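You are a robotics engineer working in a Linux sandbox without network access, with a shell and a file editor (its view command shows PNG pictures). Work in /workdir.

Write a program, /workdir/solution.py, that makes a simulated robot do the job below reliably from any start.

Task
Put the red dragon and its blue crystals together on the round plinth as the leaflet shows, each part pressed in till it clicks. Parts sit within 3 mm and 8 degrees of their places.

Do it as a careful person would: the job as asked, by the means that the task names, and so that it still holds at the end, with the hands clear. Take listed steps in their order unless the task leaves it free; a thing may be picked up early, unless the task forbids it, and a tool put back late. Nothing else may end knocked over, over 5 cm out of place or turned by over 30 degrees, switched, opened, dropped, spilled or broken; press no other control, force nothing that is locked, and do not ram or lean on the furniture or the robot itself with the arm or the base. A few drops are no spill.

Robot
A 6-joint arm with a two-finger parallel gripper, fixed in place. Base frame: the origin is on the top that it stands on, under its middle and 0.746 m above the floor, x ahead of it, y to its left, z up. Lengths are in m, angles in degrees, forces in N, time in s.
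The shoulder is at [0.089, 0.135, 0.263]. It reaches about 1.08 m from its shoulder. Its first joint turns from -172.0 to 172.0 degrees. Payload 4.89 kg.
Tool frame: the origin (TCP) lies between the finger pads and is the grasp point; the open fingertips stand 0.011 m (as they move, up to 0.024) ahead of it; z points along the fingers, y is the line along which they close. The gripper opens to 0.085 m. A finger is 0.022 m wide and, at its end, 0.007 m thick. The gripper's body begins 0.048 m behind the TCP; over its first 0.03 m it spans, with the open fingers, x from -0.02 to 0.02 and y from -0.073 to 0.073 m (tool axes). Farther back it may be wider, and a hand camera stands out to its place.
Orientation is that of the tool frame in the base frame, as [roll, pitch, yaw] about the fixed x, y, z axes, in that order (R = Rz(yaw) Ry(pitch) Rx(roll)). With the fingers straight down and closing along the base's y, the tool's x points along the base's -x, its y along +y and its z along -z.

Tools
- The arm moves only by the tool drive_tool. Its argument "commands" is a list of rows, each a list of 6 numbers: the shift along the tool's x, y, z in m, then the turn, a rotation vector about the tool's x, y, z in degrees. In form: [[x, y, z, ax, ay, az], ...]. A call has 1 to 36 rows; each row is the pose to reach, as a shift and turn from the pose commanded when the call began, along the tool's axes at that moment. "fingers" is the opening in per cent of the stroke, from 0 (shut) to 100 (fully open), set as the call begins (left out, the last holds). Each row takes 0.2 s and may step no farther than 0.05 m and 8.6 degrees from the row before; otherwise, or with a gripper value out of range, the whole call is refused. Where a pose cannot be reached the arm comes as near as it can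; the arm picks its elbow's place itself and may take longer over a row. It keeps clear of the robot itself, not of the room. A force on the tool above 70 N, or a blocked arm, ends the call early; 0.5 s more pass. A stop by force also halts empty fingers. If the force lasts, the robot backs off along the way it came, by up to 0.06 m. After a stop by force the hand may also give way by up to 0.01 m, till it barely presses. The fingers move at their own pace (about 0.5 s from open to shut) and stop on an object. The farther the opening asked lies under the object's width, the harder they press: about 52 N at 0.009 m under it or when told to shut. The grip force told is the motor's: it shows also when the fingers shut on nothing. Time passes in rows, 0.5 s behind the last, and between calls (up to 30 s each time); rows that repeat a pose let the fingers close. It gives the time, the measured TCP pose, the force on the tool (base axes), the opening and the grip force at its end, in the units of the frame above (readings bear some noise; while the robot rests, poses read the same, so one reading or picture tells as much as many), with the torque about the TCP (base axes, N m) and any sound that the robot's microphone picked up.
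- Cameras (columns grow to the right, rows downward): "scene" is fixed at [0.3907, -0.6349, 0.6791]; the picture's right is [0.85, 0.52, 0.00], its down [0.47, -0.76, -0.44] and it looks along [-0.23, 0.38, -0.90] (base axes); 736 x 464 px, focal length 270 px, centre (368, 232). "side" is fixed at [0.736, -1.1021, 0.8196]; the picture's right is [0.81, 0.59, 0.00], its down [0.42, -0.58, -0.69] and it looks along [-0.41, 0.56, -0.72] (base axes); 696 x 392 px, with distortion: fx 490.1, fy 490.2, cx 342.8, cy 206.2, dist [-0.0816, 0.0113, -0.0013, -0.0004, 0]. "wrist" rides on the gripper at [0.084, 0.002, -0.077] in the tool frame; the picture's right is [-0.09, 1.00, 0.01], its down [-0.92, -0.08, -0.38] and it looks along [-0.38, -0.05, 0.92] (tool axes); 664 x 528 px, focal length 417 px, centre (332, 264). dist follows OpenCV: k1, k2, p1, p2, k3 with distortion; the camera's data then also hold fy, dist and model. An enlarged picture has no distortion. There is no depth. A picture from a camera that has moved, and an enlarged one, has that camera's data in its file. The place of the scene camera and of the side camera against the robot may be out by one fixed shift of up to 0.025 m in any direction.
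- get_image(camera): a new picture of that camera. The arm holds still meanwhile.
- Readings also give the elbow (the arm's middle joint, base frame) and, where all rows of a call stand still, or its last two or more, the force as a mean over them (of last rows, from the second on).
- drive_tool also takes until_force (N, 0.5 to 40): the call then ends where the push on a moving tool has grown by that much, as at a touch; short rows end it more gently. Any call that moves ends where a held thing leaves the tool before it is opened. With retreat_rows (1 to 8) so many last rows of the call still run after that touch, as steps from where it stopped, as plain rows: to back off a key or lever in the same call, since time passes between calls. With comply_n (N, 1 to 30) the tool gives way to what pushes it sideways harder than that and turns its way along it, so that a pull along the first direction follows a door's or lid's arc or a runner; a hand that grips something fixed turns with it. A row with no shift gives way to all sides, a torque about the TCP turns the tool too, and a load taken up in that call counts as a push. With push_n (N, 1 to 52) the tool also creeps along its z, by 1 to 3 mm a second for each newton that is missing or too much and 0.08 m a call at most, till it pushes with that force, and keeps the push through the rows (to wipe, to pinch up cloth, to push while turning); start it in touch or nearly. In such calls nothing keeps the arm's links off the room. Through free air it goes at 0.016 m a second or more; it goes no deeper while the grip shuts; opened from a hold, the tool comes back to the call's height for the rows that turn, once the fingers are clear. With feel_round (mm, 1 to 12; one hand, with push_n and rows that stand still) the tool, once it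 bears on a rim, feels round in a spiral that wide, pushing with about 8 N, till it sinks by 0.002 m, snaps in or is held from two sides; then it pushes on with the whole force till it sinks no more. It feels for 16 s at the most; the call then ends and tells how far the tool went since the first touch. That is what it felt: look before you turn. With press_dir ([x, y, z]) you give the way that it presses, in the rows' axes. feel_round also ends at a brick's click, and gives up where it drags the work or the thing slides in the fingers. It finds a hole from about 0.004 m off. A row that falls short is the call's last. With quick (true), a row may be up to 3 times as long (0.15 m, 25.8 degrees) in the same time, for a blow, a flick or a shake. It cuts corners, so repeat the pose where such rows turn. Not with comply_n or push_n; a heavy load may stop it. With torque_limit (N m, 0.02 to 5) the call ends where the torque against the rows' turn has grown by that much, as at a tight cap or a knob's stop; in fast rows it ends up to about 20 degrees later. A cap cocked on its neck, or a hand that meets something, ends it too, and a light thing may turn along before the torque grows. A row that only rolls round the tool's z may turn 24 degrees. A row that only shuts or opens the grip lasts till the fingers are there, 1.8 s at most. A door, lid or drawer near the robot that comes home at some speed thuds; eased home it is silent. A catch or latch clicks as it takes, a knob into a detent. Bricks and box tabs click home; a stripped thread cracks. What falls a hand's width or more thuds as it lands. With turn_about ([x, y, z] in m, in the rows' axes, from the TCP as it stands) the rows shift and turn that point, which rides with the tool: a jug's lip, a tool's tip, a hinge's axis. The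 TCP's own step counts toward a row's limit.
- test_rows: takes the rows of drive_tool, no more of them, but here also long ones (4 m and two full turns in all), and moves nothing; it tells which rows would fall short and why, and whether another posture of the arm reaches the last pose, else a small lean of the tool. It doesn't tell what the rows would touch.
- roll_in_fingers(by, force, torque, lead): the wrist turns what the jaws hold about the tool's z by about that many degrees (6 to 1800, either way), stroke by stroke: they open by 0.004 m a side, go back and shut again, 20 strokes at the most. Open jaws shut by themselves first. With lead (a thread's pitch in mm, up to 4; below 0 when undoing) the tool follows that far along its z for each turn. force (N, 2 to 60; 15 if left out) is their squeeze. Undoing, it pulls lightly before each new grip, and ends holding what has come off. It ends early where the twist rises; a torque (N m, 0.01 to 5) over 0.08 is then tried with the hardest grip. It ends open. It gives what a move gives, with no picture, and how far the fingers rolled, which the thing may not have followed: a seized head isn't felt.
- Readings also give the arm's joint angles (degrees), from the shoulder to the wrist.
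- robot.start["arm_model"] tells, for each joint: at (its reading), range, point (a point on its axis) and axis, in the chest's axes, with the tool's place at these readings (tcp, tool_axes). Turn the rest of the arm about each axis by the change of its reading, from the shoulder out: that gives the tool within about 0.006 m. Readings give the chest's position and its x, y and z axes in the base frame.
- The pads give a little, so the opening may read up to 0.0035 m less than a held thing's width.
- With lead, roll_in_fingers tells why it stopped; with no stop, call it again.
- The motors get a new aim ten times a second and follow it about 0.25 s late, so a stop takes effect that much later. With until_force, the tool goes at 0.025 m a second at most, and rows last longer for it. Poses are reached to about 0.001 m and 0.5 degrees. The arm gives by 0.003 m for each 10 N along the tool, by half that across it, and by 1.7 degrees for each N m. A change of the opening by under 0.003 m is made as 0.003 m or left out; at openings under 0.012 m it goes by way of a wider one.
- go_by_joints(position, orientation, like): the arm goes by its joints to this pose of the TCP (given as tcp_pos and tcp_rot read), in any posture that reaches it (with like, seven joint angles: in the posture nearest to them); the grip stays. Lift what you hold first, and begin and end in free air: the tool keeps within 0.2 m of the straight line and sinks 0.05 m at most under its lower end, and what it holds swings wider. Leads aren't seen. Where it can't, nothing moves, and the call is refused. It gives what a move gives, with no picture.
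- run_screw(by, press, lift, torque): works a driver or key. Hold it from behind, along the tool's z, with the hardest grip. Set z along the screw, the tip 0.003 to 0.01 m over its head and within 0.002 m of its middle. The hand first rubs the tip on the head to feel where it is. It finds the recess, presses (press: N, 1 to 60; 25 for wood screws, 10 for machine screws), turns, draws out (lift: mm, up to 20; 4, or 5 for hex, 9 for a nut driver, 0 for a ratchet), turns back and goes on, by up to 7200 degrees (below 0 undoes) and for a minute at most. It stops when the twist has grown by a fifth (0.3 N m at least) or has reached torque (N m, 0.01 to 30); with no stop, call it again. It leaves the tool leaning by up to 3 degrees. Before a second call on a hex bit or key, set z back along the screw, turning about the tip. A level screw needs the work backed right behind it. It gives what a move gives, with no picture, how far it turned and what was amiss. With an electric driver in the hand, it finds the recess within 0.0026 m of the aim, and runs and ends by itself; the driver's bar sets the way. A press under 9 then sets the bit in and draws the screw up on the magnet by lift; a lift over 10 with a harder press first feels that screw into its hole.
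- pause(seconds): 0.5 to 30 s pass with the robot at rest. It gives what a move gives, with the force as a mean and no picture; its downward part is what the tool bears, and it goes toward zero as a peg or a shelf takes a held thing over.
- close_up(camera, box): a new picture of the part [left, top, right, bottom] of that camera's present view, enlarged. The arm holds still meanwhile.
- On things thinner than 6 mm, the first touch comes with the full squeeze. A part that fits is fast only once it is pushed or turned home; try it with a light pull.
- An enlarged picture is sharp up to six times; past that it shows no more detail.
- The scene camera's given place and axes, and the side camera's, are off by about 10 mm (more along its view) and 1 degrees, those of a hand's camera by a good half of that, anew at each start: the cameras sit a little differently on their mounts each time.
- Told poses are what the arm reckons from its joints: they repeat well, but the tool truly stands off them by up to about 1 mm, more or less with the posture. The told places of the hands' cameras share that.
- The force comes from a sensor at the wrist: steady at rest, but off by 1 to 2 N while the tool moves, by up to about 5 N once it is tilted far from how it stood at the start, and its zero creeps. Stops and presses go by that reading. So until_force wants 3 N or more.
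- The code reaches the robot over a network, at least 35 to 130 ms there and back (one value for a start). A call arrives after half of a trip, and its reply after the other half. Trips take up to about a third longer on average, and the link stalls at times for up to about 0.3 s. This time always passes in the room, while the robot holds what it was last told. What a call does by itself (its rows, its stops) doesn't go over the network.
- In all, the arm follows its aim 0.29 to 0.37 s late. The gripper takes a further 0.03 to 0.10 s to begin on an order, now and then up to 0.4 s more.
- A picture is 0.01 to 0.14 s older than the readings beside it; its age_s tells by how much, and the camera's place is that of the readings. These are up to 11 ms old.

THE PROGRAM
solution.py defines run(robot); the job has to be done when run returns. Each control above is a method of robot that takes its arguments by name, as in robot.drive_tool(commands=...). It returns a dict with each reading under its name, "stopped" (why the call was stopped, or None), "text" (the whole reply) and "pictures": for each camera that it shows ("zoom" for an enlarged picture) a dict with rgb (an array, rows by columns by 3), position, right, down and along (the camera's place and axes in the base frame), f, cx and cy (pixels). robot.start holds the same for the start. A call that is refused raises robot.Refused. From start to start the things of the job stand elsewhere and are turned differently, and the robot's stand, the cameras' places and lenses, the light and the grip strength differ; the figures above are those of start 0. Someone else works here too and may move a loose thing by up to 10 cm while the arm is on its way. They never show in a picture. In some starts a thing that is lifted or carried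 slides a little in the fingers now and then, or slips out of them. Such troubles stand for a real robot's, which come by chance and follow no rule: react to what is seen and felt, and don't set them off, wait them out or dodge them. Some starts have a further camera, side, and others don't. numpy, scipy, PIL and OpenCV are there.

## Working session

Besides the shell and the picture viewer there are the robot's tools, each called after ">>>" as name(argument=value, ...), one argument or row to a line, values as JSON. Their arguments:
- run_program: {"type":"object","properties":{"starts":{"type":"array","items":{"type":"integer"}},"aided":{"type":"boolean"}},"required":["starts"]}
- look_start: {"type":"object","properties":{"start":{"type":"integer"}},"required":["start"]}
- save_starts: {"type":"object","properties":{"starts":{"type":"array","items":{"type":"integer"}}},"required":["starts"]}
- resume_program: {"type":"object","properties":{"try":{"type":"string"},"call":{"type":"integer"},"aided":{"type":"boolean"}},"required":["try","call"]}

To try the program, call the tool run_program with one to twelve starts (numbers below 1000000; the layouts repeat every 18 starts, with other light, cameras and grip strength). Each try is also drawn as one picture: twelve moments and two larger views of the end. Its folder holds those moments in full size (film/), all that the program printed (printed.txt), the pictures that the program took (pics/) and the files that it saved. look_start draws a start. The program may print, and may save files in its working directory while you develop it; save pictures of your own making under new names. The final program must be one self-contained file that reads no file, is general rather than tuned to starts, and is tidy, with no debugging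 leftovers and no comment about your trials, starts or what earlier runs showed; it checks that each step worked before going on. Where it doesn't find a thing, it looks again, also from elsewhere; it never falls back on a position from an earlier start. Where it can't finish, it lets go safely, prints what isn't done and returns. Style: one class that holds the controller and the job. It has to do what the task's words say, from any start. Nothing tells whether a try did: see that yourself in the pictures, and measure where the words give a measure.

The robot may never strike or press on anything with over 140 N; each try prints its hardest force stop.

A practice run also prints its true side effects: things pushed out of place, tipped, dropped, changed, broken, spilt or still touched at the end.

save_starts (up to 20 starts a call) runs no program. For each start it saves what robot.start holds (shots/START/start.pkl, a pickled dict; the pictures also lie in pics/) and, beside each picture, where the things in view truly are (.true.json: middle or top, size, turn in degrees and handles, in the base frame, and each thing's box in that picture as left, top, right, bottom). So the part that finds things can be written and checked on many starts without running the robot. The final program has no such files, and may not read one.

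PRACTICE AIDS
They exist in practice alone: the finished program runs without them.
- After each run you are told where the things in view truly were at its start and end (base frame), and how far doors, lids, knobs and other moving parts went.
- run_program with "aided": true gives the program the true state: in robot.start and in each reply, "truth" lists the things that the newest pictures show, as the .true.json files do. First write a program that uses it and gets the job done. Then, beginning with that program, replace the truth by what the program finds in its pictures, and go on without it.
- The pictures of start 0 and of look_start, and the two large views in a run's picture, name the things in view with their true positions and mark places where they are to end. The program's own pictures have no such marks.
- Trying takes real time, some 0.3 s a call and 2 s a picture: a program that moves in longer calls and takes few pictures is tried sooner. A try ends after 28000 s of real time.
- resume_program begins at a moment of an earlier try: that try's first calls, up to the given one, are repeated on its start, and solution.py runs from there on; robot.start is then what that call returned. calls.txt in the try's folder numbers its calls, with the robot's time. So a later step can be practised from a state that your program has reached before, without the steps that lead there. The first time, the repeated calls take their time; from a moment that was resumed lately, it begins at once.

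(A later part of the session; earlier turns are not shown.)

```bash
cd /workdir && ls && wc -l src/* && cat src/z_job.py
```

```text
__pycache__
dev
mont.py
pics
runs
shots
solution.py
src
start0
v
    83 src/a_geometry.py
   128 src/b_shapes.py
   111 src/c_mesh.py
   116 src/d_edges.py
   113 src/e_search.py
    63 src/f_calibrate.py
    83 src/g_arm.py
   167 src/h_room.py
   134 src/i_grasp.py
   104 src/j_survey.py
   742 src/z_job.py
  1844 total
# ---------------------------------------------------------------- the controller and the job

SURE = 0.56
PRESS = 55


class Setback(Exception):
    """A step went wrong; a new look and a new try may mend it."""


class DragonBuilder:
    """Finds the kit with the hand camera, then mounts the parts in the leaflet's order."""

    def __init__(self, robot):
        self.robot = robot
        self.held, self.clicks = None, 0
        self.read(robot.start)
        self.lens = view_of(robot.start["pictures"]["wrist"])
        self.camera = inverse(self.tool) @ self.lens.told
        self.camera_error, self.white = np.zeros(6), np.ones(3, np.float32)
        self.scale, self.sizes, self.table = 1.0, {"stand": 1.0}, 0.0
        self.poses, self.last_seen, self.on_table = {"stand": np.eye(4)}, {}, []
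        self.mounted, self.pressed = [], []
        self.failures = {name: [] for name in SEATS}

    # ------------------------------------------------------------ moving

    def read(self, reply):
        self.tool = pose(Rotation.from_euler("xyz", reply["tcp_rot"], degrees=True).as_matrix(), reply["tcp_pos"])
        self.gap = round(float(np.clip(reply["finger_gap"], 0, OPEN)), 4)
        self.force = np.array(reply["wrist_force"])
        sounds = " ".join(line for line in reply["text"].split("\n") if "heard" in line)
        self.clicks += sounds.count("snap") - sounds.count("pop")
        if self.held and (self.gap < 1.2 * MM or reply["gripper_force"] < 3):
            name = self.held.name
            self.last_seen[name], self.held = np.r_[self.tool[:2, 3], self.table], None
            raise Setback(f"the {name} slipped out of the fingers")

    def drive(self, poses, gap=None, **options):
        """Drive through tool poses; tells whether the arm went all the way."""
        if gap is not None:
            options["fingers"] = float(np.clip(100 * gap / OPEN, 0, 100))
        for k in range(0, len(poses), 20):
            steps = [inverse(self.tool) @ T for T in poses[k:k + 20]]
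            reply = self.robot.drive_tool(commands=[np.r_[T[:3, 3], turn_of(T)].tolist() for T in steps], **options)
            self.note(reply, options)  #DEV
            self.read(reply)
            if reply["stopped"] or "out of reach" in reply["text"]:
                return False
        return True

    def glide(self, T, step=0.015, **options):
        return self.drive(straight(self.tool, T, step), **options)

    def set_fingers(self, gap):
        self.drive([self.tool] * 3, gap)

    def model(self, name):
        return model_of(name, self.sizes.get(name, self.scale))

    def racks(self):
        return [rack for rack in RACKS if rack in self.poses]

    def missing(self):
        return [name for name in SEATS if name not in self.poses and not (self.held and self.held.name == name)]

    def room(self, without=()):
        """All that the arm has to keep clear of.

        Unseen things may reach up to floor, and a held part is carried behind edge, over the table."""
        things = tuple((name, self.sizes.get(name, self.scale), tuple(T.ravel())) for name, T in self.poses.items()
                       if name not in without)
        room = Record(cloud=cloud_around(things), table=self.table - 0.3 * MM, floor=0.3, wall=shift([0, 9, 0]), edge=-9)
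        if "leaflet" in self.poses:
            room.floor = 0.14 if set(WINGS) & set(self.missing()) else 0.06
            room.wall = self.poses["leaflet"] @ shift([0, 0.12, 0])
        for rack in self.racks():
            room.wall[:3, :3] = self.poses[rack][:3, :3]
            room.edge = self.poses[rack][:3, 3] @ room.wall[:3, 1] - 0.24 if self.held else room.edge
        return room

    def load(self, *gaps):
        """Balls that fill the hand, as it is and at further openings, and what it holds."""
        balls = [hand_balls(gap) for gap in {round(gap, 3) for gap in (self.gap,) + gaps}]
        if self.held:
            points = moved(inverse(self.held.grip), thinned(self.model(self.held.name).skin, 7 * MM))
            balls.append(np.c_[points, np.full(len(points), 3 * MM)])
        return np.concatenate(balls)

    def travel(self, goal, gap=None, gentle=0.0):
        """Go to a pose round everything known, by feel for a last gentle stretch; tells whether there was a way."""
        sweeps = route(self.room(), self.tool, goal, self.load(gap or self.gap))
        if sweeps is None:
            self.log("no route", joints_at(self.tool).round(), joints_at(goal).round())  #DEV
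            return False
        for T in sweeps:
            rows = T[:0:-3][::-1]
            far = np.flatnonzero(length((rows - goal)[:, :3, 3]) >= gentle).max(initial=-1) + 1
            if not (self.drive(rows[:far], gap) and self.drive(rows[far:], gap, until_force=10)):
                self.glide(T[max(0, length((T - self.tool).reshape(-1, 16)).argmin() - 3)])
                raise Setback("the arm was stopped on its way")
        return self.glide(goal)

    # ------------------------------------------------------------ looking

    def look(self, centre=None, radius=None):
        """A picture from the hand camera, enlarged around a place if one is given."""
        if centre is None:
            view = view_of(self.robot.get_image(camera="wrist")["pictures"]["wrist"])
        else:
            seen, size = moved(inverse(self.tool @ self.camera), centre), np.array(self.lens.rgb.shape[1::-1])
            half = size * np.clip(radius * self.lens.f / max(seen[2], 0.03) / size[1], 1 / 12, 1 / 2)
            middle = np.clip(to_pixels(self.lens, seen), half, size - half)
            box = np.round(np.r_[middle - half, middle + half]).astype(int).tolist()
            view = view_of(self.robot.close_up(camera="wrist", box=box)["pictures"]["zoom"])
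        view.tool, view.gap = view.told @ inverse(self.camera), self.gap
        self.keep(view)  #DEV
        view.rgb *= self.white
        view.pose = nudged(view.told, self.camera_error)
        return self.covered([view], self.poses)[0]

    def covered(self, views, sought=()):
        """Mark in views what the hand and the known things hide, but for the things sought."""
        for view in views:
            things = {name: T for name, T in self.poses.items() if name != "stand"}
            if self.held:
                things[self.held.name] = view.tool @ inverse(self.held.grip)
            names = [name for name in things if name not in sought]
            mesh = joined([hand_mesh(view.gap, slice(5))] + [self.model(name).mesh for name in names],
                          [view.tool] + [things[name] for name in names])
            shown, near = render(view, mesh, np.eye(4))
            view.cover = cv2.dilate(near.astype(np.float32), np.ones((3, 3)))
            view.on_red = (shown >= 0) & np.isin(mesh.colours, (RED, SKIN))[mesh.patches[shown]]
        return views

    def aimed_at(self, centre, roll, lean, distance, aside=(0, 0)):
        """The tool pose from which the camera has a place in view, in its middle or aside of that."""
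        yaw = heading(centre - SHOULDER) + 166 - roll
        T = turn(UP * yaw) @ turn([lean[1], lean[0], 0]) @ turn([180, 0, 0])
        return shift(centre - moved(T @ self.camera, distance * np.r_[aside, 1])) @ T

    def roomy(self, T):
        room = self.room()
        return T[clearance(room, T, self.load(OPEN), 0.03, room.floor) > 0.018]

    def look_round(self, centre, radius, distance=0.24, sought=()):
        """Visit poses that show a place from ever new sides, with nothing in between, and a wing not edge on."""
        T = np.array([self.aimed_at(centre, roll, (forward, sideways), far) for roll in range(-160, 161, 20)
                      for forward in (-25, 0, 20) for sideways in (-20, 0, 20) for far in (distance, distance + 0.1)])
        T = self.roomy(T)
        sights, tree = (T @ self.camera)[:, :3, 3] - centre, self.room(sought).cloud.tree
        lines = centre + unit(sights)[:, None, None] * np.arange(0.01, 0.2, 0.006)[:, None, None] \
            + directions(12) * radius * 0.5
        hidden = (tree.query(lines, distance_upper_bound=4 * MM)[0] < 1).any(1).mean(1)
        costs = 6 * hidden + 10 * length(sights) + (angle(sights, UP) / 45) ** 2
        if len(sought) == 1 and sought[0] in WINGS:
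            costs += 2 * np.exp(-(unit(sights) @ self.poses[sought[0]][:3, 1] / 0.4) ** 2)
        while np.isfinite(costs).any():
            best = np.argmin(costs + length(joints_at(T) - joints_at(self.tool)) / 150)
            costs[best] = np.inf
            if self.travel(T[best]):
                costs += np.maximum(55 - angle(sights, sights[best]), 0) / 8
                yield

    def views_of(self, centre, radius, count, sought=()):
        return [self.look(centre, radius) for _ in islice(self.look_round(centre, radius, sought=sought), count)]

    def look_from_high(self, centre, roll):
        """A wide picture from above everything on the table, or None where the arm can't get."""
        T = level([centre[0], centre[1], 0.36], heading(centre - SHOULDER) + 166 - roll) @ turn([180, 0, 0])
        return self.look() if joint_room(joints_at(T)) > 0 and self.travel(T, OPEN) else None

    # ------------------------------------------------------------ finding the kit

    def get_over_plinth(self):
        """Rise, and go over the plinth with the help of the fixed cameras; returns its rough place."""
        spots = [spot_plinth(view_of(picture), np.array([0.35, 0, 0.015]), 0.95)
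                 for picture in self.robot.start["pictures"].values()]
        places = [spot.place for spot in sorted(spots, key=lambda spot: -spot.score) if spot.score > 0.12]
        places += [moved(turn(UP * yaw, SHOULDER), [0.62, 0, 0.015]) for yaw in (0, -35, 35, -70, 70)]
        for goal in (np.r_[self.tool[:2, 3], 0.36], np.r_[places[0][:2], 0.36]):
            poses = straight(self.tool, pose(self.tool[:3, :3], goal), 0.03)
            self.drive(list(takewhile(lambda T: joint_room(joints_at(T)) > -3, poses)))
        for place in places:
            view = self.look_from_high(place, 45 * np.sign(joints_at(self.tool)[5]))
            if view:
                spot = spot_plinth(view, place, 0.5)
                self.log("plinth spot", place, spot.place, spot.score)  #DEV
                if spot.score > 0.1:
                    yield spot.place

    def survey(self):
        """Find the leaflet and the plinth, calibrate the hand camera on the plinth, and find every part."""
        for centre in self.get_over_plinth():
            self.poses = {"stand": np.eye(4)}
            way = np.sign(joints_at(self.tool)[5])
            wide = list(filter(None, (self.look_from_high(centre, way * roll) for roll in (135, 45, -45, -135))))
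            if len(wide) < 2:
                continue
            self.balance(wide, wide, centre)
            if self.find_leaflet(wide, centre * [1, 1, 0], 5) and self.calibrate(centre, wide):
                self.find_leaflet(self.covered(wide, ["leaflet"]), self.poses["plinth"][:3, 3], 0.5)
                self.find_missing(wide)
                return True
        raise Setback("the plinth and the leaflet weren't found")

    def balance(self, views, others, centre):
        """Make the stone of the plinth grey, in the other views and from now on."""
        stone = centre + directions(300)[None] * [0.045, 0.045, 0]
        colour = np.median(np.concatenate([sample(view.rgb, project(view, stone))[0] for view in views]), 0) + 1
        self.white = self.white * colour.mean() / colour
        for view in others:
            view.rgb *= colour.mean() / colour

    def find_leaflet(self, views, plinth, doubt):
        for view in views:
            view.doubt = doubt
        fit = fit_leaflet(views, mesh_of(SOLIDS["leaflet"]), plinth)
        self.log("leaflet", fit.share, fit.pose[:3, 3], fit.size)  #DEV
        if fit.share > 0.4:
            self.poses["leaflet"], self.sizes["leaflet"] = fit.pose, fit.size
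        return fit.share > 0.4

    def calibrate(self, centre, wide):
        """Look at the plinth from many sides: that gives the camera's true seat, the plinth and the kit's size."""
        shots = ((-140, 0, 0.3, (0, 0)), (-100, 0, 0.3, (0.42, 0)), (-60, 25, 0.3, (0, -0.3)),
                 (-20, -10, 0.3, (-0.42, 0)), (20, 15, 0.33, (0, 0)), (60, -20, 0.28, (0.42, -0.2)),
                 (100, 5, 0.3, (-0.42, -0.2)), (140, -10, 0.27, (0, 0)))
        for _ in range(2):
            views = []
            for roll, lean, distance, aside in shots[::-1 if joints_at(self.tool)[5] > 0 else 1]:
                T = self.roomy(np.array([self.aimed_at(centre, roll, (lean + (12 - lean) * k, 0), distance + 0.1 * k,
                                                       np.multiply(aside, 1 - k * k)) for k in np.linspace(0, 1, 9)]))
                if len(T) and self.travel(T[0]):
                    views.append(self.look(centre, 0.115))
            if len(views) < 4:
                return False
            self.camera_error, points = camera_error(views, centre)
            for view in views + wide:
                view.pose = nudged(view.told, self.camera_error)
            top = np.median(np.r_[points[length(points - centre) < 0.06, 2], 0.022])
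            fit = fit_plinth(views[3:] + views[:3], mesh_of(SOLIDS["plinth"]), np.r_[centre[:2], top - 0.0255],
                             (0.93, 1.0), 4)
            self.log("plinth", len(views), fit.share, fit.pose[:3, 3], fit.size, top, self.camera_error)  #DEV
            if fit.share > 0.62:
                self.poses["plinth"], self.scale, self.table = fit.pose, fit.size, fit.pose[2, 3]
                self.balance(views, wide, centre)
                return True
            centre = spot_plinth(self.look(), centre, 0.3).place
        return False

    def find_missing(self, views, near=None):
        """Look at every coloured lump that isn't accounted for, in ever more of the table, till no part is missing."""
        middle = moved(self.poses["leaflet"], [0, -0.33, 0])
        places = [moved(self.poses["leaflet"], [x, y, 0]) for y, row in ((-0.33, (-0.25, 0.25, 0, -0.5, 0.5)),
                                                                         (-0.05, (-0.4, 0.4))) for x in row]
        if near is not None:
            places = [near] + sorted(places, key=lambda place: length(place - near))
        for place in [None] * bool(views) + places:
            if place is not None:
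                views = views[-6:] + self.wide_views(place, 2)
            tried = []
            for blue in (False, True):
                while names := [name for name in self.missing() if (name == "crystal") == blue]:
< truncated lines 288-484 >
...        middle = moved(place.pose, shape_of(name, self.scale).middle)
                place.goal = True
                place.fee += 100 * np.maximum(0.2 - length((middle - away_from)[:, :2]), 0).sum()
        total = plan_moves(room, grasps, self.poses[name], places, grasps.firm | bool(away_from), doubts ** 2 / 3)
        self.log("plan", name, total.min(), total.min() < np.inf and [places[k].on for k in plan_moves.chain], without, len(away_from))  #DEV
        return [Record(number=k, pose=grasps.pose[k], width=grasps.width[k], final=grasps.firm[k] or bool(away_from))
                for k in np.argsort(total)[:60] if total[k] < np.inf], places

    def next_move(self, name):
        """The part to move next, with its grasps and places: the one named, or a loose one that is in its way."""
        grasps, places = self.plan(name)
        if grasps:
            return name, grasps, places
        points = [self.poses[name][:3, 3], self.seat_of(name)[:3, 3]]
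        for other in sorted(self.loose(name), key=lambda other: length(self.poses[other][:3, 3] - points).min()):
            if self.plan(name, [other])[0]:
                grasps, places = self.plan(other, away_from=points)
                if grasps:
                    return other, grasps, places
        raise Setback(f"there is no way to take the {name} to its seat")

    # ------------------------------------------------------------ handling a part

    def reach_for(self, name, grasps):
        """Bring the open hand up to a part, for the best grasp that the arm gets to."""
        for grasp in grasps[:2] + grasps[2::8]:
            self.failures[name].append(grasp.number)
            if self.travel(self.poses[name] @ grasp.pose @ shift(-STAND_OFF * UP), grasp.width + PLAY, 0.04):
                return grasp
        raise Setback(f"the hand doesn't get to the {name}")

    def pick(self, name, grasps):
        """Take a last look at a part from close by, close in on it and grip it."""
        shape, T, grasp = shape_of(name, self.scale), self.poses[name], self.reach_for(name, grasps)
        self.log("grasp", grasps_of(name, self.scale).hold[grasp.number], "z", grasp.pose[:3, 2].round(2), "tilt", angle(self.tool[:3, 2], -UP).round())  #DEV
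        view = self.look(moved(T, shape.middle), shape.radius + 0.005)
        fit = refine(self.covered([view], [name]), shape, T, doubt=(0.7, 0.7, 0.5, 0.7, 0.7, 0.7))
        self.log("pregrasp", fit.share, ((fit.pose - T)[:3, 3] / MM).round(1))  #DEV
        if 0 < fit.share < 0.42:
            raise Setback(f"the {name} isn't where it was")
        T = fit.pose @ grasp.pose
        if self.glide(T, 0.004, until_force=6) or apart(self.tool, T)[0] < 2.5 * MM:
            self.set_fingers(0)
            self.log("gripped", self.gap / MM, grasp.width / MM, self.force)  #DEV
            if self.gap > max(1.5 * MM, 0.75 * grasp.width - 4 * MM):
                self.held = Record(name=name, grip=inverse(fit.pose) @ self.tool, grasp=grasp)
                del self.poses[name]
                return
            self.set_fingers(grasp.width + PLAY)
        self.glide(T @ shift(-STAND_OFF * UP))
        raise Setback(f"the fingers didn't get hold of the {name}")

    def held_pose(self):
        return self.tool @ inverse(self.held.grip)

    def pinch(self):
        """Where the fingers squeeze the held part, in its axes."""
        return moved(self.held.grip, UP * (fingertip(self.gap) - 8 * MM))

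    def check_held(self):
        """See how the part sits in the fingers; a big change has to fit clearly better. Returns the view."""
        name, T = self.held.name, self.held_pose()
        shape = shape_of(name, self.scale)
        pinned = Record(mesh=shape.mesh, middle=self.pinch())
        views = self.covered([self.look(moved(T, shape.middle), shape.radius + 0.012)], [name])
        fit = refine(views, pinned, T, (2, 2, 1.2, 0.8, 0.5), (0.7, 0.7, 0.7, 3, 3, 3))
        if fit.share < 0.72:
            turns = Rotation.from_matrix(T[:3, :3]) * Rotation.from_rotvec(
                np.random.default_rng(5).normal(size=(300, 3)) * 0.25)
            others = [refine(views, pinned, T, (8, 6, 4, 3, 2, 1.2, 0.8, 0.5), [slid] * 3 + [6] * 3) for slid in (0.7, 4)]
            for other in others + [search(views, shape, moved(T, shape.heart), 0.002, turns=turns, count=4)]:
                if other.share > max(fit.share + 0.08, 0.55):
                    fit = other
        E = inverse(T) @ fit.pose  #DEV
        self.log("in hand", fit.share, (E[:3, 3] / MM).round(1), turn_of(E).round(1), "gap", self.gap / MM)  #DEV
        if fit.share > 0.45:
            self.held.grip = inverse(fit.pose) @ self.tool
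        return views[0]

    def lift(self):
        """Raise the held part a little, the way that is most clear.

        Held near its middle, it gets a light grip, since a hard one flings a part that slips."""
        if self.gap > 7.5 * MM and length(self.pinch() - shape_of(self.held.name, self.scale).heart) < 0.027:
            self.set_fingers(self.gap - 3.5 * MM)
        ways = np.r_[[UP], directions(60)[:14]]
        room, load = self.room(), self.load()
        clear = sum(clearance(room, np.array([shift(way * far) @ self.tool for way in ways]), load, 6 * MM)
                    for far in (0.008, 0.016, 0.025))
        upright = self.held_pose()[2, 2] > 0.98
        self.glide(shift(0.025 * ways[0 if upright else np.argmax(clear + 0.01 * ways[:, 2])]) @ self.tool, 0.005)

    def carry(self, places):
        """Take the held part to just over the best place that it can be put in with this grip."""
        room, held = self.room(), self.held
        best_fee = min(place.fee for place in places if place.goal)
        costs = np.array([place.fee - best_fee if place.goal and held.grasp.final else place.left for place in places])
        costs = costs.clip(0, 60) + [5 * place.misses + hold_costs(
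            room, shift(2 * MM * UP) @ place.pose, held.grip[None], np.array([held.grasp.width]), True)[0] for place in places]
        for k in np.argsort(costs)[:8]:
            over = shift(UP * (places[k].depth + 0.012)) @ places[k].pose
            if costs[k] < np.inf and self.travel(over @ held.grip, gentle=0.03):
                self.log("carried to", places[k].on, costs[k], "up", places[k].pose[2, :3].round(2), "tilt", angle(self.tool[:3, 2], -UP).round())  #DEV
                return places[k]
        raise Setback(f"there is no place for the {held.name} in this grip")

    def aim(self, place, view):
        """Correct a place by what the view from just over it shows."""
        T, mouth = self.poses[place.on], place.pose[:3, 3]
        if place.on == "plinth":
            names, shape = ["plinth"] + self.mounted, self.dragon(mouth)
        else:
            names, shape = [place.on], Record(mesh=self.model(place.on).mesh, middle=moved(inverse(T), mouth))
        fit = refine(self.covered([view], names), shape, T, doubt=(0.8, 0.8, 0.4, 0.05, 0.05, 0.3))
        self.log("aim", fit.share, ((moved(fit.pose, shape.middle) - mouth) / MM).round(1), turn_of(inverse(T) @ fit.pose)[2])  #DEV
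        if fit.share > 0.4:
            place.pose = fit.pose @ inverse(T) @ place.pose
        elif place.on == "plinth" and fit.share:
            self.find_plinth_again()
            return np.less(apart(T, self.poses["plinth"]), (2 * MM, 1)).all()
        return True

    def all_clicked(self):
        return self.clicks > len(self.mounted)

    def press(self, place, force, rest):
        """Press the held part down till it clicks or bears the force, then ease off; tells whether it went in.

        On the rim of a hole it slides round in a spiral, and it gives way before it levers anything loose."""
        turns = np.sqrt(np.arange(121) * 0.36)[:, None]
        spiral = 0.4 * turns * np.c_[np.cos(2 * np.pi * turns), np.sin(2 * np.pi * turns), 0 * turns]
        rim, borne = place.depth / MM - 1.8, 0
        for _ in range(80):
            push, height = self.force - rest, (self.held_pose() - place.pose)[2, 3] / MM
            inside = not place.depth or height < 0.47 * place.depth / MM
            rim = max(rim, height) if push[2] > 2.5 else rim
            wanted = force if inside else min(force, 4.5 + 3 * max(rim - height, 0))
            bears, high = push[2] > 0.75 * wanted, place.depth and height > 2.5
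            self.log("   press", len(spiral), (moved(inverse(place.pose), self.held_pose()[:3, 3]) / MM).round(1), (push @ place.pose[:3, :3]).round(1))  #DEV
            borne += inside and bears
            if borne > (10 if high else 2) or self.all_clicked() or height < -4 or len(spiral) < 4:
                break
            sideways = unit(push[:2] + 1e-6) * np.clip((length(push[:2]) - 3 * bool(bears and high)) / 6, 0, 0.8)
            steps = np.r_[sideways, np.clip((push[2] - wanted) / 5, -1.5, 1)][None]
            if bears and high:
                steps, spiral = steps + spiral[1:4] - spiral[0], spiral[3:]
            self.drive([shift(step * MM) @ self.tool for step in steps])
        for _ in range(6):
            push = self.force - rest
            if length(push) < 3.5:
                break
            self.drive([shift(np.clip(push / [8, 8, 5], -6, 6) * MM) @ self.tool])
        if borne and force == PRESS:
            self.pressed.append(self.held.name)
        return inside

    def lower(self, place):
        """Set the held part down or into its hole; tells whether it is there."""
        T, home = place.pose @ self.held.grip, place.on == "plinth" and self.held.grasp.final
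        for rise in (6 * MM, 3 * MM):
            self.glide(shift(UP * (place.depth + rise)) @ T)
        rest = self.force
        self.glide(shift(-2 * MM * UP) @ T, 0.001, until_force=3.5)
        return self.press(place, PRESS if home else 9 if place.depth else 3, rest)

    def put(self, places):
        """Put the held part in the best of its places."""
        self.lift()
        for _ in range(7):
            self.check_held()
            place, grip = self.carry(places), self.held.grip
            self.set_fingers(0)
            view = self.check_held()
            if place.on != "table" and not self.aim(place, view):
                places = self.places_for(self.held.name, self.room())
            elif np.less(apart(grip, self.held.grip), (3 * MM, 4)).all():
                if self.lower(place):
                    return
                place.misses += 1
            self.lift()
        raise Setback(f"the {self.held.name} didn't go into its hole")

    def release(self):
        held, T = self.held, self.held_pose()
        self.poses[held.name], self.held = T, None
        self.set_fingers(max(self.gap, held.grasp.width) + PLAY)
        self.glide(self.tool @ shift(-STAND_OFF * UP), 0.008)

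    def put_back(self, T):
        """Set the held part down where it lay or, if there is no way there, on what is below."""
        with suppress(Setback):
            self.travel(shift(0.02 * UP) @ T @ self.held.grip, gentle=0.03)
        if self.held:
            self.glide(shift(-0.3 * UP) @ self.tool, 0.003, until_force=4)
            self.release()

    def transfer(self, name, grasps, places):
        """Take a part one step on its way; the hand ends empty."""
        start, seated = self.poses[name], self.in_seat(name, (3 if name in self.pressed else 8) * MM)
        self.pick(name, grasps)
        try:
            if seated and self.held.grasp.final:
                self.press(places[0], PRESS, self.force)
            else:
                self.put(places)
                self.failures[name].pop()
            self.release()
        finally:
            if self.held:
                self.put_back(start)

    # ------------------------------------------------------------ the job

    def check_plinth(self, views, place):
        """Note how the plinth stands after a part was pushed into it."""
        fit = refine(self.covered(views, ["plinth"] + self.mounted), self.dragon(place), self.poses["plinth"],
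                     (6, 4, 3, 2, 1.2, 0.8, 0.5), (3, 3, 0.2, 0.02, 0.02, 2))
        self.log("plinth after", fit.share, ((fit.pose - self.poses["plinth"])[:3, 3] / MM).round(1))  #DEV
        if fit.share > 0.5:
            self.set_plinth(fit.pose)
        else:
            self.find_plinth_again()

    def press_others_again(self):
        """Press the mounted parts once more, till the one that has popped loose clicks."""
        for name in self.mounted:
            grasps, places = self.plan(name)
            firm = [grasp for grasp in grasps if grasp.final]
            if firm and not self.all_clicked():
                with suppress(Setback):
                    self.transfer(name, firm, places)

    def advance(self, name):
        """Look how a part lies and take it one step on; tells whether it has clicked and sits in its place."""
        if name in self.poses and not self.all_clicked():
            self.check_around(self.poses[name][:3, 3], name)
        views = self.locate(name)
        if not views:
            raise Setback(f"the {name} wasn't found")
        if self.all_clicked() or apart(self.poses[name], self.seat_of(name))[0] < 0.015:
            self.check_plinth(views, self.poses[name][:3, 3])
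            E = inverse(self.seat_of(name)) @ self.poses[name]  #DEV
            self.log("SEATED", name, self.clicks, (E[:3, 3] / MM).round(1), turn_of(E).round(1))  #DEV
        if self.in_seat(name, 3 * MM) and (self.all_clicked() or self.pressed.count(name) > 1):
            if not self.all_clicked():
                self.press_others_again()
            self.mounted.append(name)
            self.clicks = len(self.mounted)
            self.set_plinth(self.poses["plinth"])
            return True
        self.clicks = min(self.clicks, len(self.mounted))
        self.transfer(*self.next_move(name))
        return False

    def keep_trying(self, tries, step, *things):
        """Repeat a step till it succeeds, or fails again and again in the same way."""
        troubles = ["a part didn't click home"]
        while tries and troubles[-6:].count(troubles[-1]) < 6:
            tries -= 1
            try:
                if step(*things):
                    return
            except (Setback, self.robot.Refused) as setback:
                self.log("SETBACK", setback)  #DEV
                troubles.append(str(setback))
        raise Setback(troubles[-1])

    def run(self):
        try:
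            self.keep_trying(3, self.survey)
            for name in SEATS:
                self.checkpoint(name)  #DEV
                self.keep_trying(16, self.advance, name)
            print("The dragon and its crystals are mounted.")
        except Setback as trouble:
            print(f"Stopped: {trouble}. Not mounted: {', '.join(name for name in SEATS if name not in self.mounted)}.")
        with suppress(Setback):
            self.travel(shift(0.08 * UP) @ self.tool)


def run(robot):
    DragonBuilder(robot).run()
```

```bash
cd /workdir && sed -n 285,490p src/z_job.py
```

```text
            return
        lump = max(lumps, key=lambda other: other.size / (0.02 + length(other.centre - lump.centre)) ** 2)

        def unlikeness(name):
            points = thinned(self.model(name).skin, 6 * MM)
            radius = np.percentile(length(points - points.mean(0)), 90)
            return (abs(np.log(len(points) / lump.size)) + 2 * abs(np.log(radius / lump.radius))
                    + ((name in WINGS) != (lump.top > self.table + 0.085)))

        fits = {}
        for name in sorted(names, key=unlikeness):
            if name in WINGS and not fits.keys() & WINGS and self.find_racked_wing(lump, views, wide):
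                return
            fits[name] = search(views, shape_of(name, self.scale), lump.centre, 0.008)
            self.log("  try", name, fits[name].share, lump.centre, lump.size, lump.radius, lump.top)  #DEV
            if fits[name].share > 0.7 and (name not in WINGS or set(WINGS) & set(names) <= fits.keys()):
                break
        name = max(fits, key=lambda name: fits[name].share)
        if fits[name].share > SURE:
            self.poses[name] = fits[name].pose
            self.on_table.append(moved(fits[name].pose, shape_of(name, self.scale).middle))

    def find_racked_wing(self, lump, views, wide):
        """A wing that stands upright, and the rack under it, which also tells the two wings apart."""
        fits = []
        for name, rack in zip(WINGS, RACKS):
            if name in self.missing() and rack not in self.poses and lump.top > self.table + 0.07:
                fit = search(views, shape_of(name, self.scale), lump.centre, 0.012, freedom=(0, 0, 1), count=3,
                             turns=Rotation.from_rotvec(np.outer(np.linspace(0, 2 * np.pi, 400), UP)))
                under = fit_standing(views + wide, self.model(rack).mesh,
                                     level([*fit.pose[:2, 3], self.table], heading(fit.pose[:, 0])), 1,
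                                     (8, 5, 3, 2, 1, 1), (2, 2, 0.5, 3, 0.01))
                fits.append(Record(share=fit.share + under.share, wing=fit.share, poses={name: fit.pose, rack: under.pose}))
                self.log("  try", name, fit.share, under.share, lump.centre, apart(fit.pose, under.pose))  #DEV
        if fits and best_of(fits).wing > SURE:
            self.poses.update(best_of(fits).poses)
            return True
        return False

    def seat_of(self, name):
        return self.poses["plinth"] @ shift(np.multiply(SEATS[name], self.scale * MM))

    def dragon(self, middle):
        """The plinth with what is mounted on it, as one shape."""
        seats = [inverse(self.poses["plinth"]) @ self.seat_of(name) for name in self.mounted]
        return Record(mesh=joined([self.model(name).mesh for name in ["plinth"] + self.mounted], [np.eye(4)] + seats),
                      middle=moved(inverse(self.poses["plinth"]), middle))

    def set_plinth(self, T):
        self.poses["plinth"] = T
        self.poses.update({name: self.seat_of(name) for name in self.mounted})

    def find_plinth_again(self):
        names, centre = ["plinth"] + self.mounted, self.poses["plinth"][:3, 3] + 0.018 * UP
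        for _ in range(3):
            spots = [spot_plinth(view, centre, 0.35) for view in self.wide_views(centre, 2)]
            centre = max(spots, key=lambda spot: spot.score).place if spots else centre
            self.set_plinth(pose(self.poses["plinth"][:3, :3], np.r_[centre[:2], self.table]))
            views = self.covered(self.views_of(centre, 0.115, 3, names), names)
            fit = fit_plinth(views, self.dragon(centre).mesh, self.poses["plinth"][:3, 3], (1,), 0.01)
            self.log("plinth again", fit.share, fit.pose[:3, 3])  #DEV
            if fit.share > SURE:
                return self.set_plinth(fit.pose)
        raise Setback("the plinth wasn't found again")

    def check_around(self, place, but):
        """Make sure with a wide picture that the things around a place, but one, still are where they were."""
        for view in self.wide_views(place, 1):
            doubted = []
            for name in self.loose(but):
                shape, T = shape_of(name, self.scale), self.poses[name]
                heart = moved(T, shape.heart)
                if within(view, project(view, heart), 15):
                    votes = vote_map(self.covered([view], [name])[0], heart, shape.radius)
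                    if vote([votes], shape, T[None, :3, :3], heart[None])[0] * MM ** 2 < -0.15 * shape.areas.min():
                        doubted.append(name)
            centre = self.poses["plinth"][:3, 3]
            if within(view, project(view, centre), 20):
                fit = refine(self.covered([view], ["plinth"] + self.mounted), self.dragon(centre), self.poses["plinth"],
                             (3, 2, 1), (1, 1, 0.5, 0.1, 0.1, 0.5))
                self.log("plinth check", fit.share, "doubted", doubted)  #DEV
                if fit.share < 0.45:
                    self.find_plinth_again()
            for name in doubted:
                self.locate(name)

    def loose(self, but):
        return [name for name in SEATS if name in self.poses and name not in self.mounted + [but]]

    def locate(self, name):
        """Look closely at how a part lies now, and search if it isn't where it was; returns the views that show it."""
        shape = shape_of(name, self.scale)
        for _ in range(3):
            if name not in self.poses:
                self.find_missing([], self.last_seen.get(name))
            if name not in self.poses:
                break
            guess = self.poses[name]
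            views = self.covered(self.views_of(moved(guess, shape.middle), shape.radius + 0.012, 2, [name]), [name])
            fit = refine(views, shape, guess)
            if fit.share < 0.68 and views:
                fit = best_of([fit, search(views, shape, moved(guess, shape.heart), 0.008)])
            self.log("locate", name, fit.share, np.round(apart(guess, fit.pose), 4), "up", fit.pose[2, :3].round(2))  #DEV
            if fit.share > SURE:
                self.poses[name] = fit.pose
                return views
            self.last_seen[name] = self.poses.pop(name)[:3, 3]
        return []

    def in_seat(self, name, height):
        """Whether a part stands in its seat, less than a height from home."""
        error = inverse(self.seat_of(name)) @ self.poses[name]
        turned = min(length(turn_of(error @ turn(UP * yaw))) for yaw in range(0, 360, 90 if name == "crystal" else 360))
        return length(error[:2, 3]) < 2.8 * MM and abs(error[2, 3]) < height and turned < 7.5

    # ------------------------------------------------------------ planning

    def free_spots(self, room, radius):
        """Up to five spots of the table with room for a part."""
        # The table top is convex, so it lies under everything between the things that stand on it.
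        feet = [moved(T, self.model(name).mesh.points) for name, T in self.poses.items() if name in ("leaflet",) + RACKS]
        sides = ConvexHull(np.vstack(feet + self.on_table + [self.poses["plinth"][:3, 3]])[:, :2]).equations
        spots = level_grid(np.r_[self.poses["plinth"][:2, 3], self.table], 0.5, 0.015).reshape(-1, 3)
        spots = spots[(spots[:, :2] @ sides[:, :2].T + sides[:, 2]).max(1) < -0.4 * radius]
        free = cKDTree(thinned(room.cloud.tree.data * [1, 1, 0], 4 * MM)[:, :2]).query(spots[:, :2])[0] - radius
        for _ in range(5):
            if free.max() > 4 * MM:
                yield spots[free.argmax()]
                free[length(spots - spots[free.argmax()]) < 0.09] = 0

    def places_for(self, name, room):
        """Where a part can be put: its seat first, then free rack holes and free spots on the table.

        A wing can also lean on a rack, which lets a finger get under it."""
        bulk, shape, mm, places = bulk_of(name, self.scale), shape_of(name, self.scale), self.scale * MM, []
        pegged = bulk[:, 2].min() < -MM

        def add(T, on, fee):
            depth = 0 if on == "table" else (10.5 if pegged else 6.8) * mm
            places.append(Record(pose=T, on=on, depth=depth, fee=fee, left=fee + 5, misses=0, goal=on == "plinth"))

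        def is_free(points):
            return np.isinf(room.cloud.tree.query(points, distance_upper_bound=6 * MM)[0]).all()

        for yaw in range(0, 360, 90 if name == "crystal" else 360):
            add(self.seat_of(name) @ turn(UP * yaw), "plinth", 8 if name == "head" else 0)
        for rack in self.racks() if pegged else ():
            for y, yaw in product((0,) + RACK_HOLES[rack], range(0, 360, 90)):
                T = self.poses[rack] @ level([0, y * mm, RACK_TOP * mm], yaw)
                if is_free(moved(T, bulk[bulk[:, 2] > 8 * MM])):
                    add(T, rack, 1)
        spots = list(self.free_spots(room, shape.radius))
        for up in RESTS[name]:
            lying = pose(Rotation.align_vectors(UP, up)[0].as_matrix())
            for spot, yaw in product(spots, range(0, 360, 45)):
                T = lying @ shift(-shape.middle)
                add(level(spot - UP * moved(T, bulk)[:, 2].min(), yaw) @ T, "table", 0.5 if up[2] == 1 else 2)
            leaning = turn([0, -23, 0]) @ turn(-UP * heading(lying[:, 2])) @ lying
            leaning[:3, 3] = -79 * mm, -moved(leaning, shape.middle)[1], -moved(leaning, bulk)[:, 2].min()
            for rack, y, yaw in product(self.racks() if name in WINGS else (), (-35, -90, -145), (0, 180)):
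                T = self.poses[rack] @ level([0, y * mm, 0], yaw) @ leaning
                if is_free(moved(T, bulk) + 0.01 * UP):
                    add(T, "table", 2)
        return places

    def plan(self, name, without=(), away_from=()):
        """The grasps that can begin to bring a part home, or else away from some points, best first, and its places."""
        grasps, room = grasps_of(name, self.scale), self.room([name, *without])
        places = self.places_for(name, room)
        doubts = np.zeros(len(grasps.cost))
        for k in self.failures[name]:
            alike = length((grasps.pose - grasps.pose[k])[:, :3, :3].reshape(-1, 9)) < 0.8
            doubts += (grasps.hold == grasps.hold[k]) * (0.7 + 1.5 * alike) + alike
        if away_from:
            places = [place for place in places if not place.goal]
            for place in places:
                middle = moved(place.pose, shape_of(name, self.scale).middle)
                place.goal = True
                place.fee += 100 * np.maximum(0.2 - length((middle - away_from)[:, :2]), 0).sum()
        total = plan_moves(room, grasps, self.poses[name], places, grasps.firm | bool(away_from), doubts ** 2 / 3)
        self.log("plan", name, total.min(), total.min() < np.inf and [places[k].on for k in plan_moves.chain], without, len(away_from))  #DEV
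        return [Record(number=k, pose=grasps.pose[k], width=grasps.width[k], final=grasps.firm[k] or bool(away_from))
                for k in np.argsort(total)[:60] if total[k] < np.inf], places

    def next_move(self, name):
        """The part to move next, with its grasps and places: the one named, or a loose one that is in its way."""
        grasps, places = self.plan(name)
        if grasps:
            return name, grasps, places
        points = [self.poses[name][:3, 3], self.seat_of(name)[:3, 3]]
        for other in sorted(self.loose(name), key=lambda other: length(self.poses[other][:3, 3] - points).min()):
            if self.plan(name, [other])[0]:
                grasps, places = self.plan(other, away_from=points)
                if grasps:
                    return other, grasps, places
        raise Setback(f"there is no way to take the {name} to its seat")

    # ------------------------------------------------------------ handling a part

    def reach_for(self, name, grasps):
        """Bring the open hand up to a part, for the best grasp that the arm gets to."""
        for grasp in grasps[:2] + grasps[2::8]:
            self.failures[name].append(grasp.number)
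            if self.travel(self.poses[name] @ grasp.pose @ shift(-STAND_OFF * UP), grasp.width + PLAY, 0.04):
                return grasp
        raise Setback(f"the hand doesn't get to the {name}")
```

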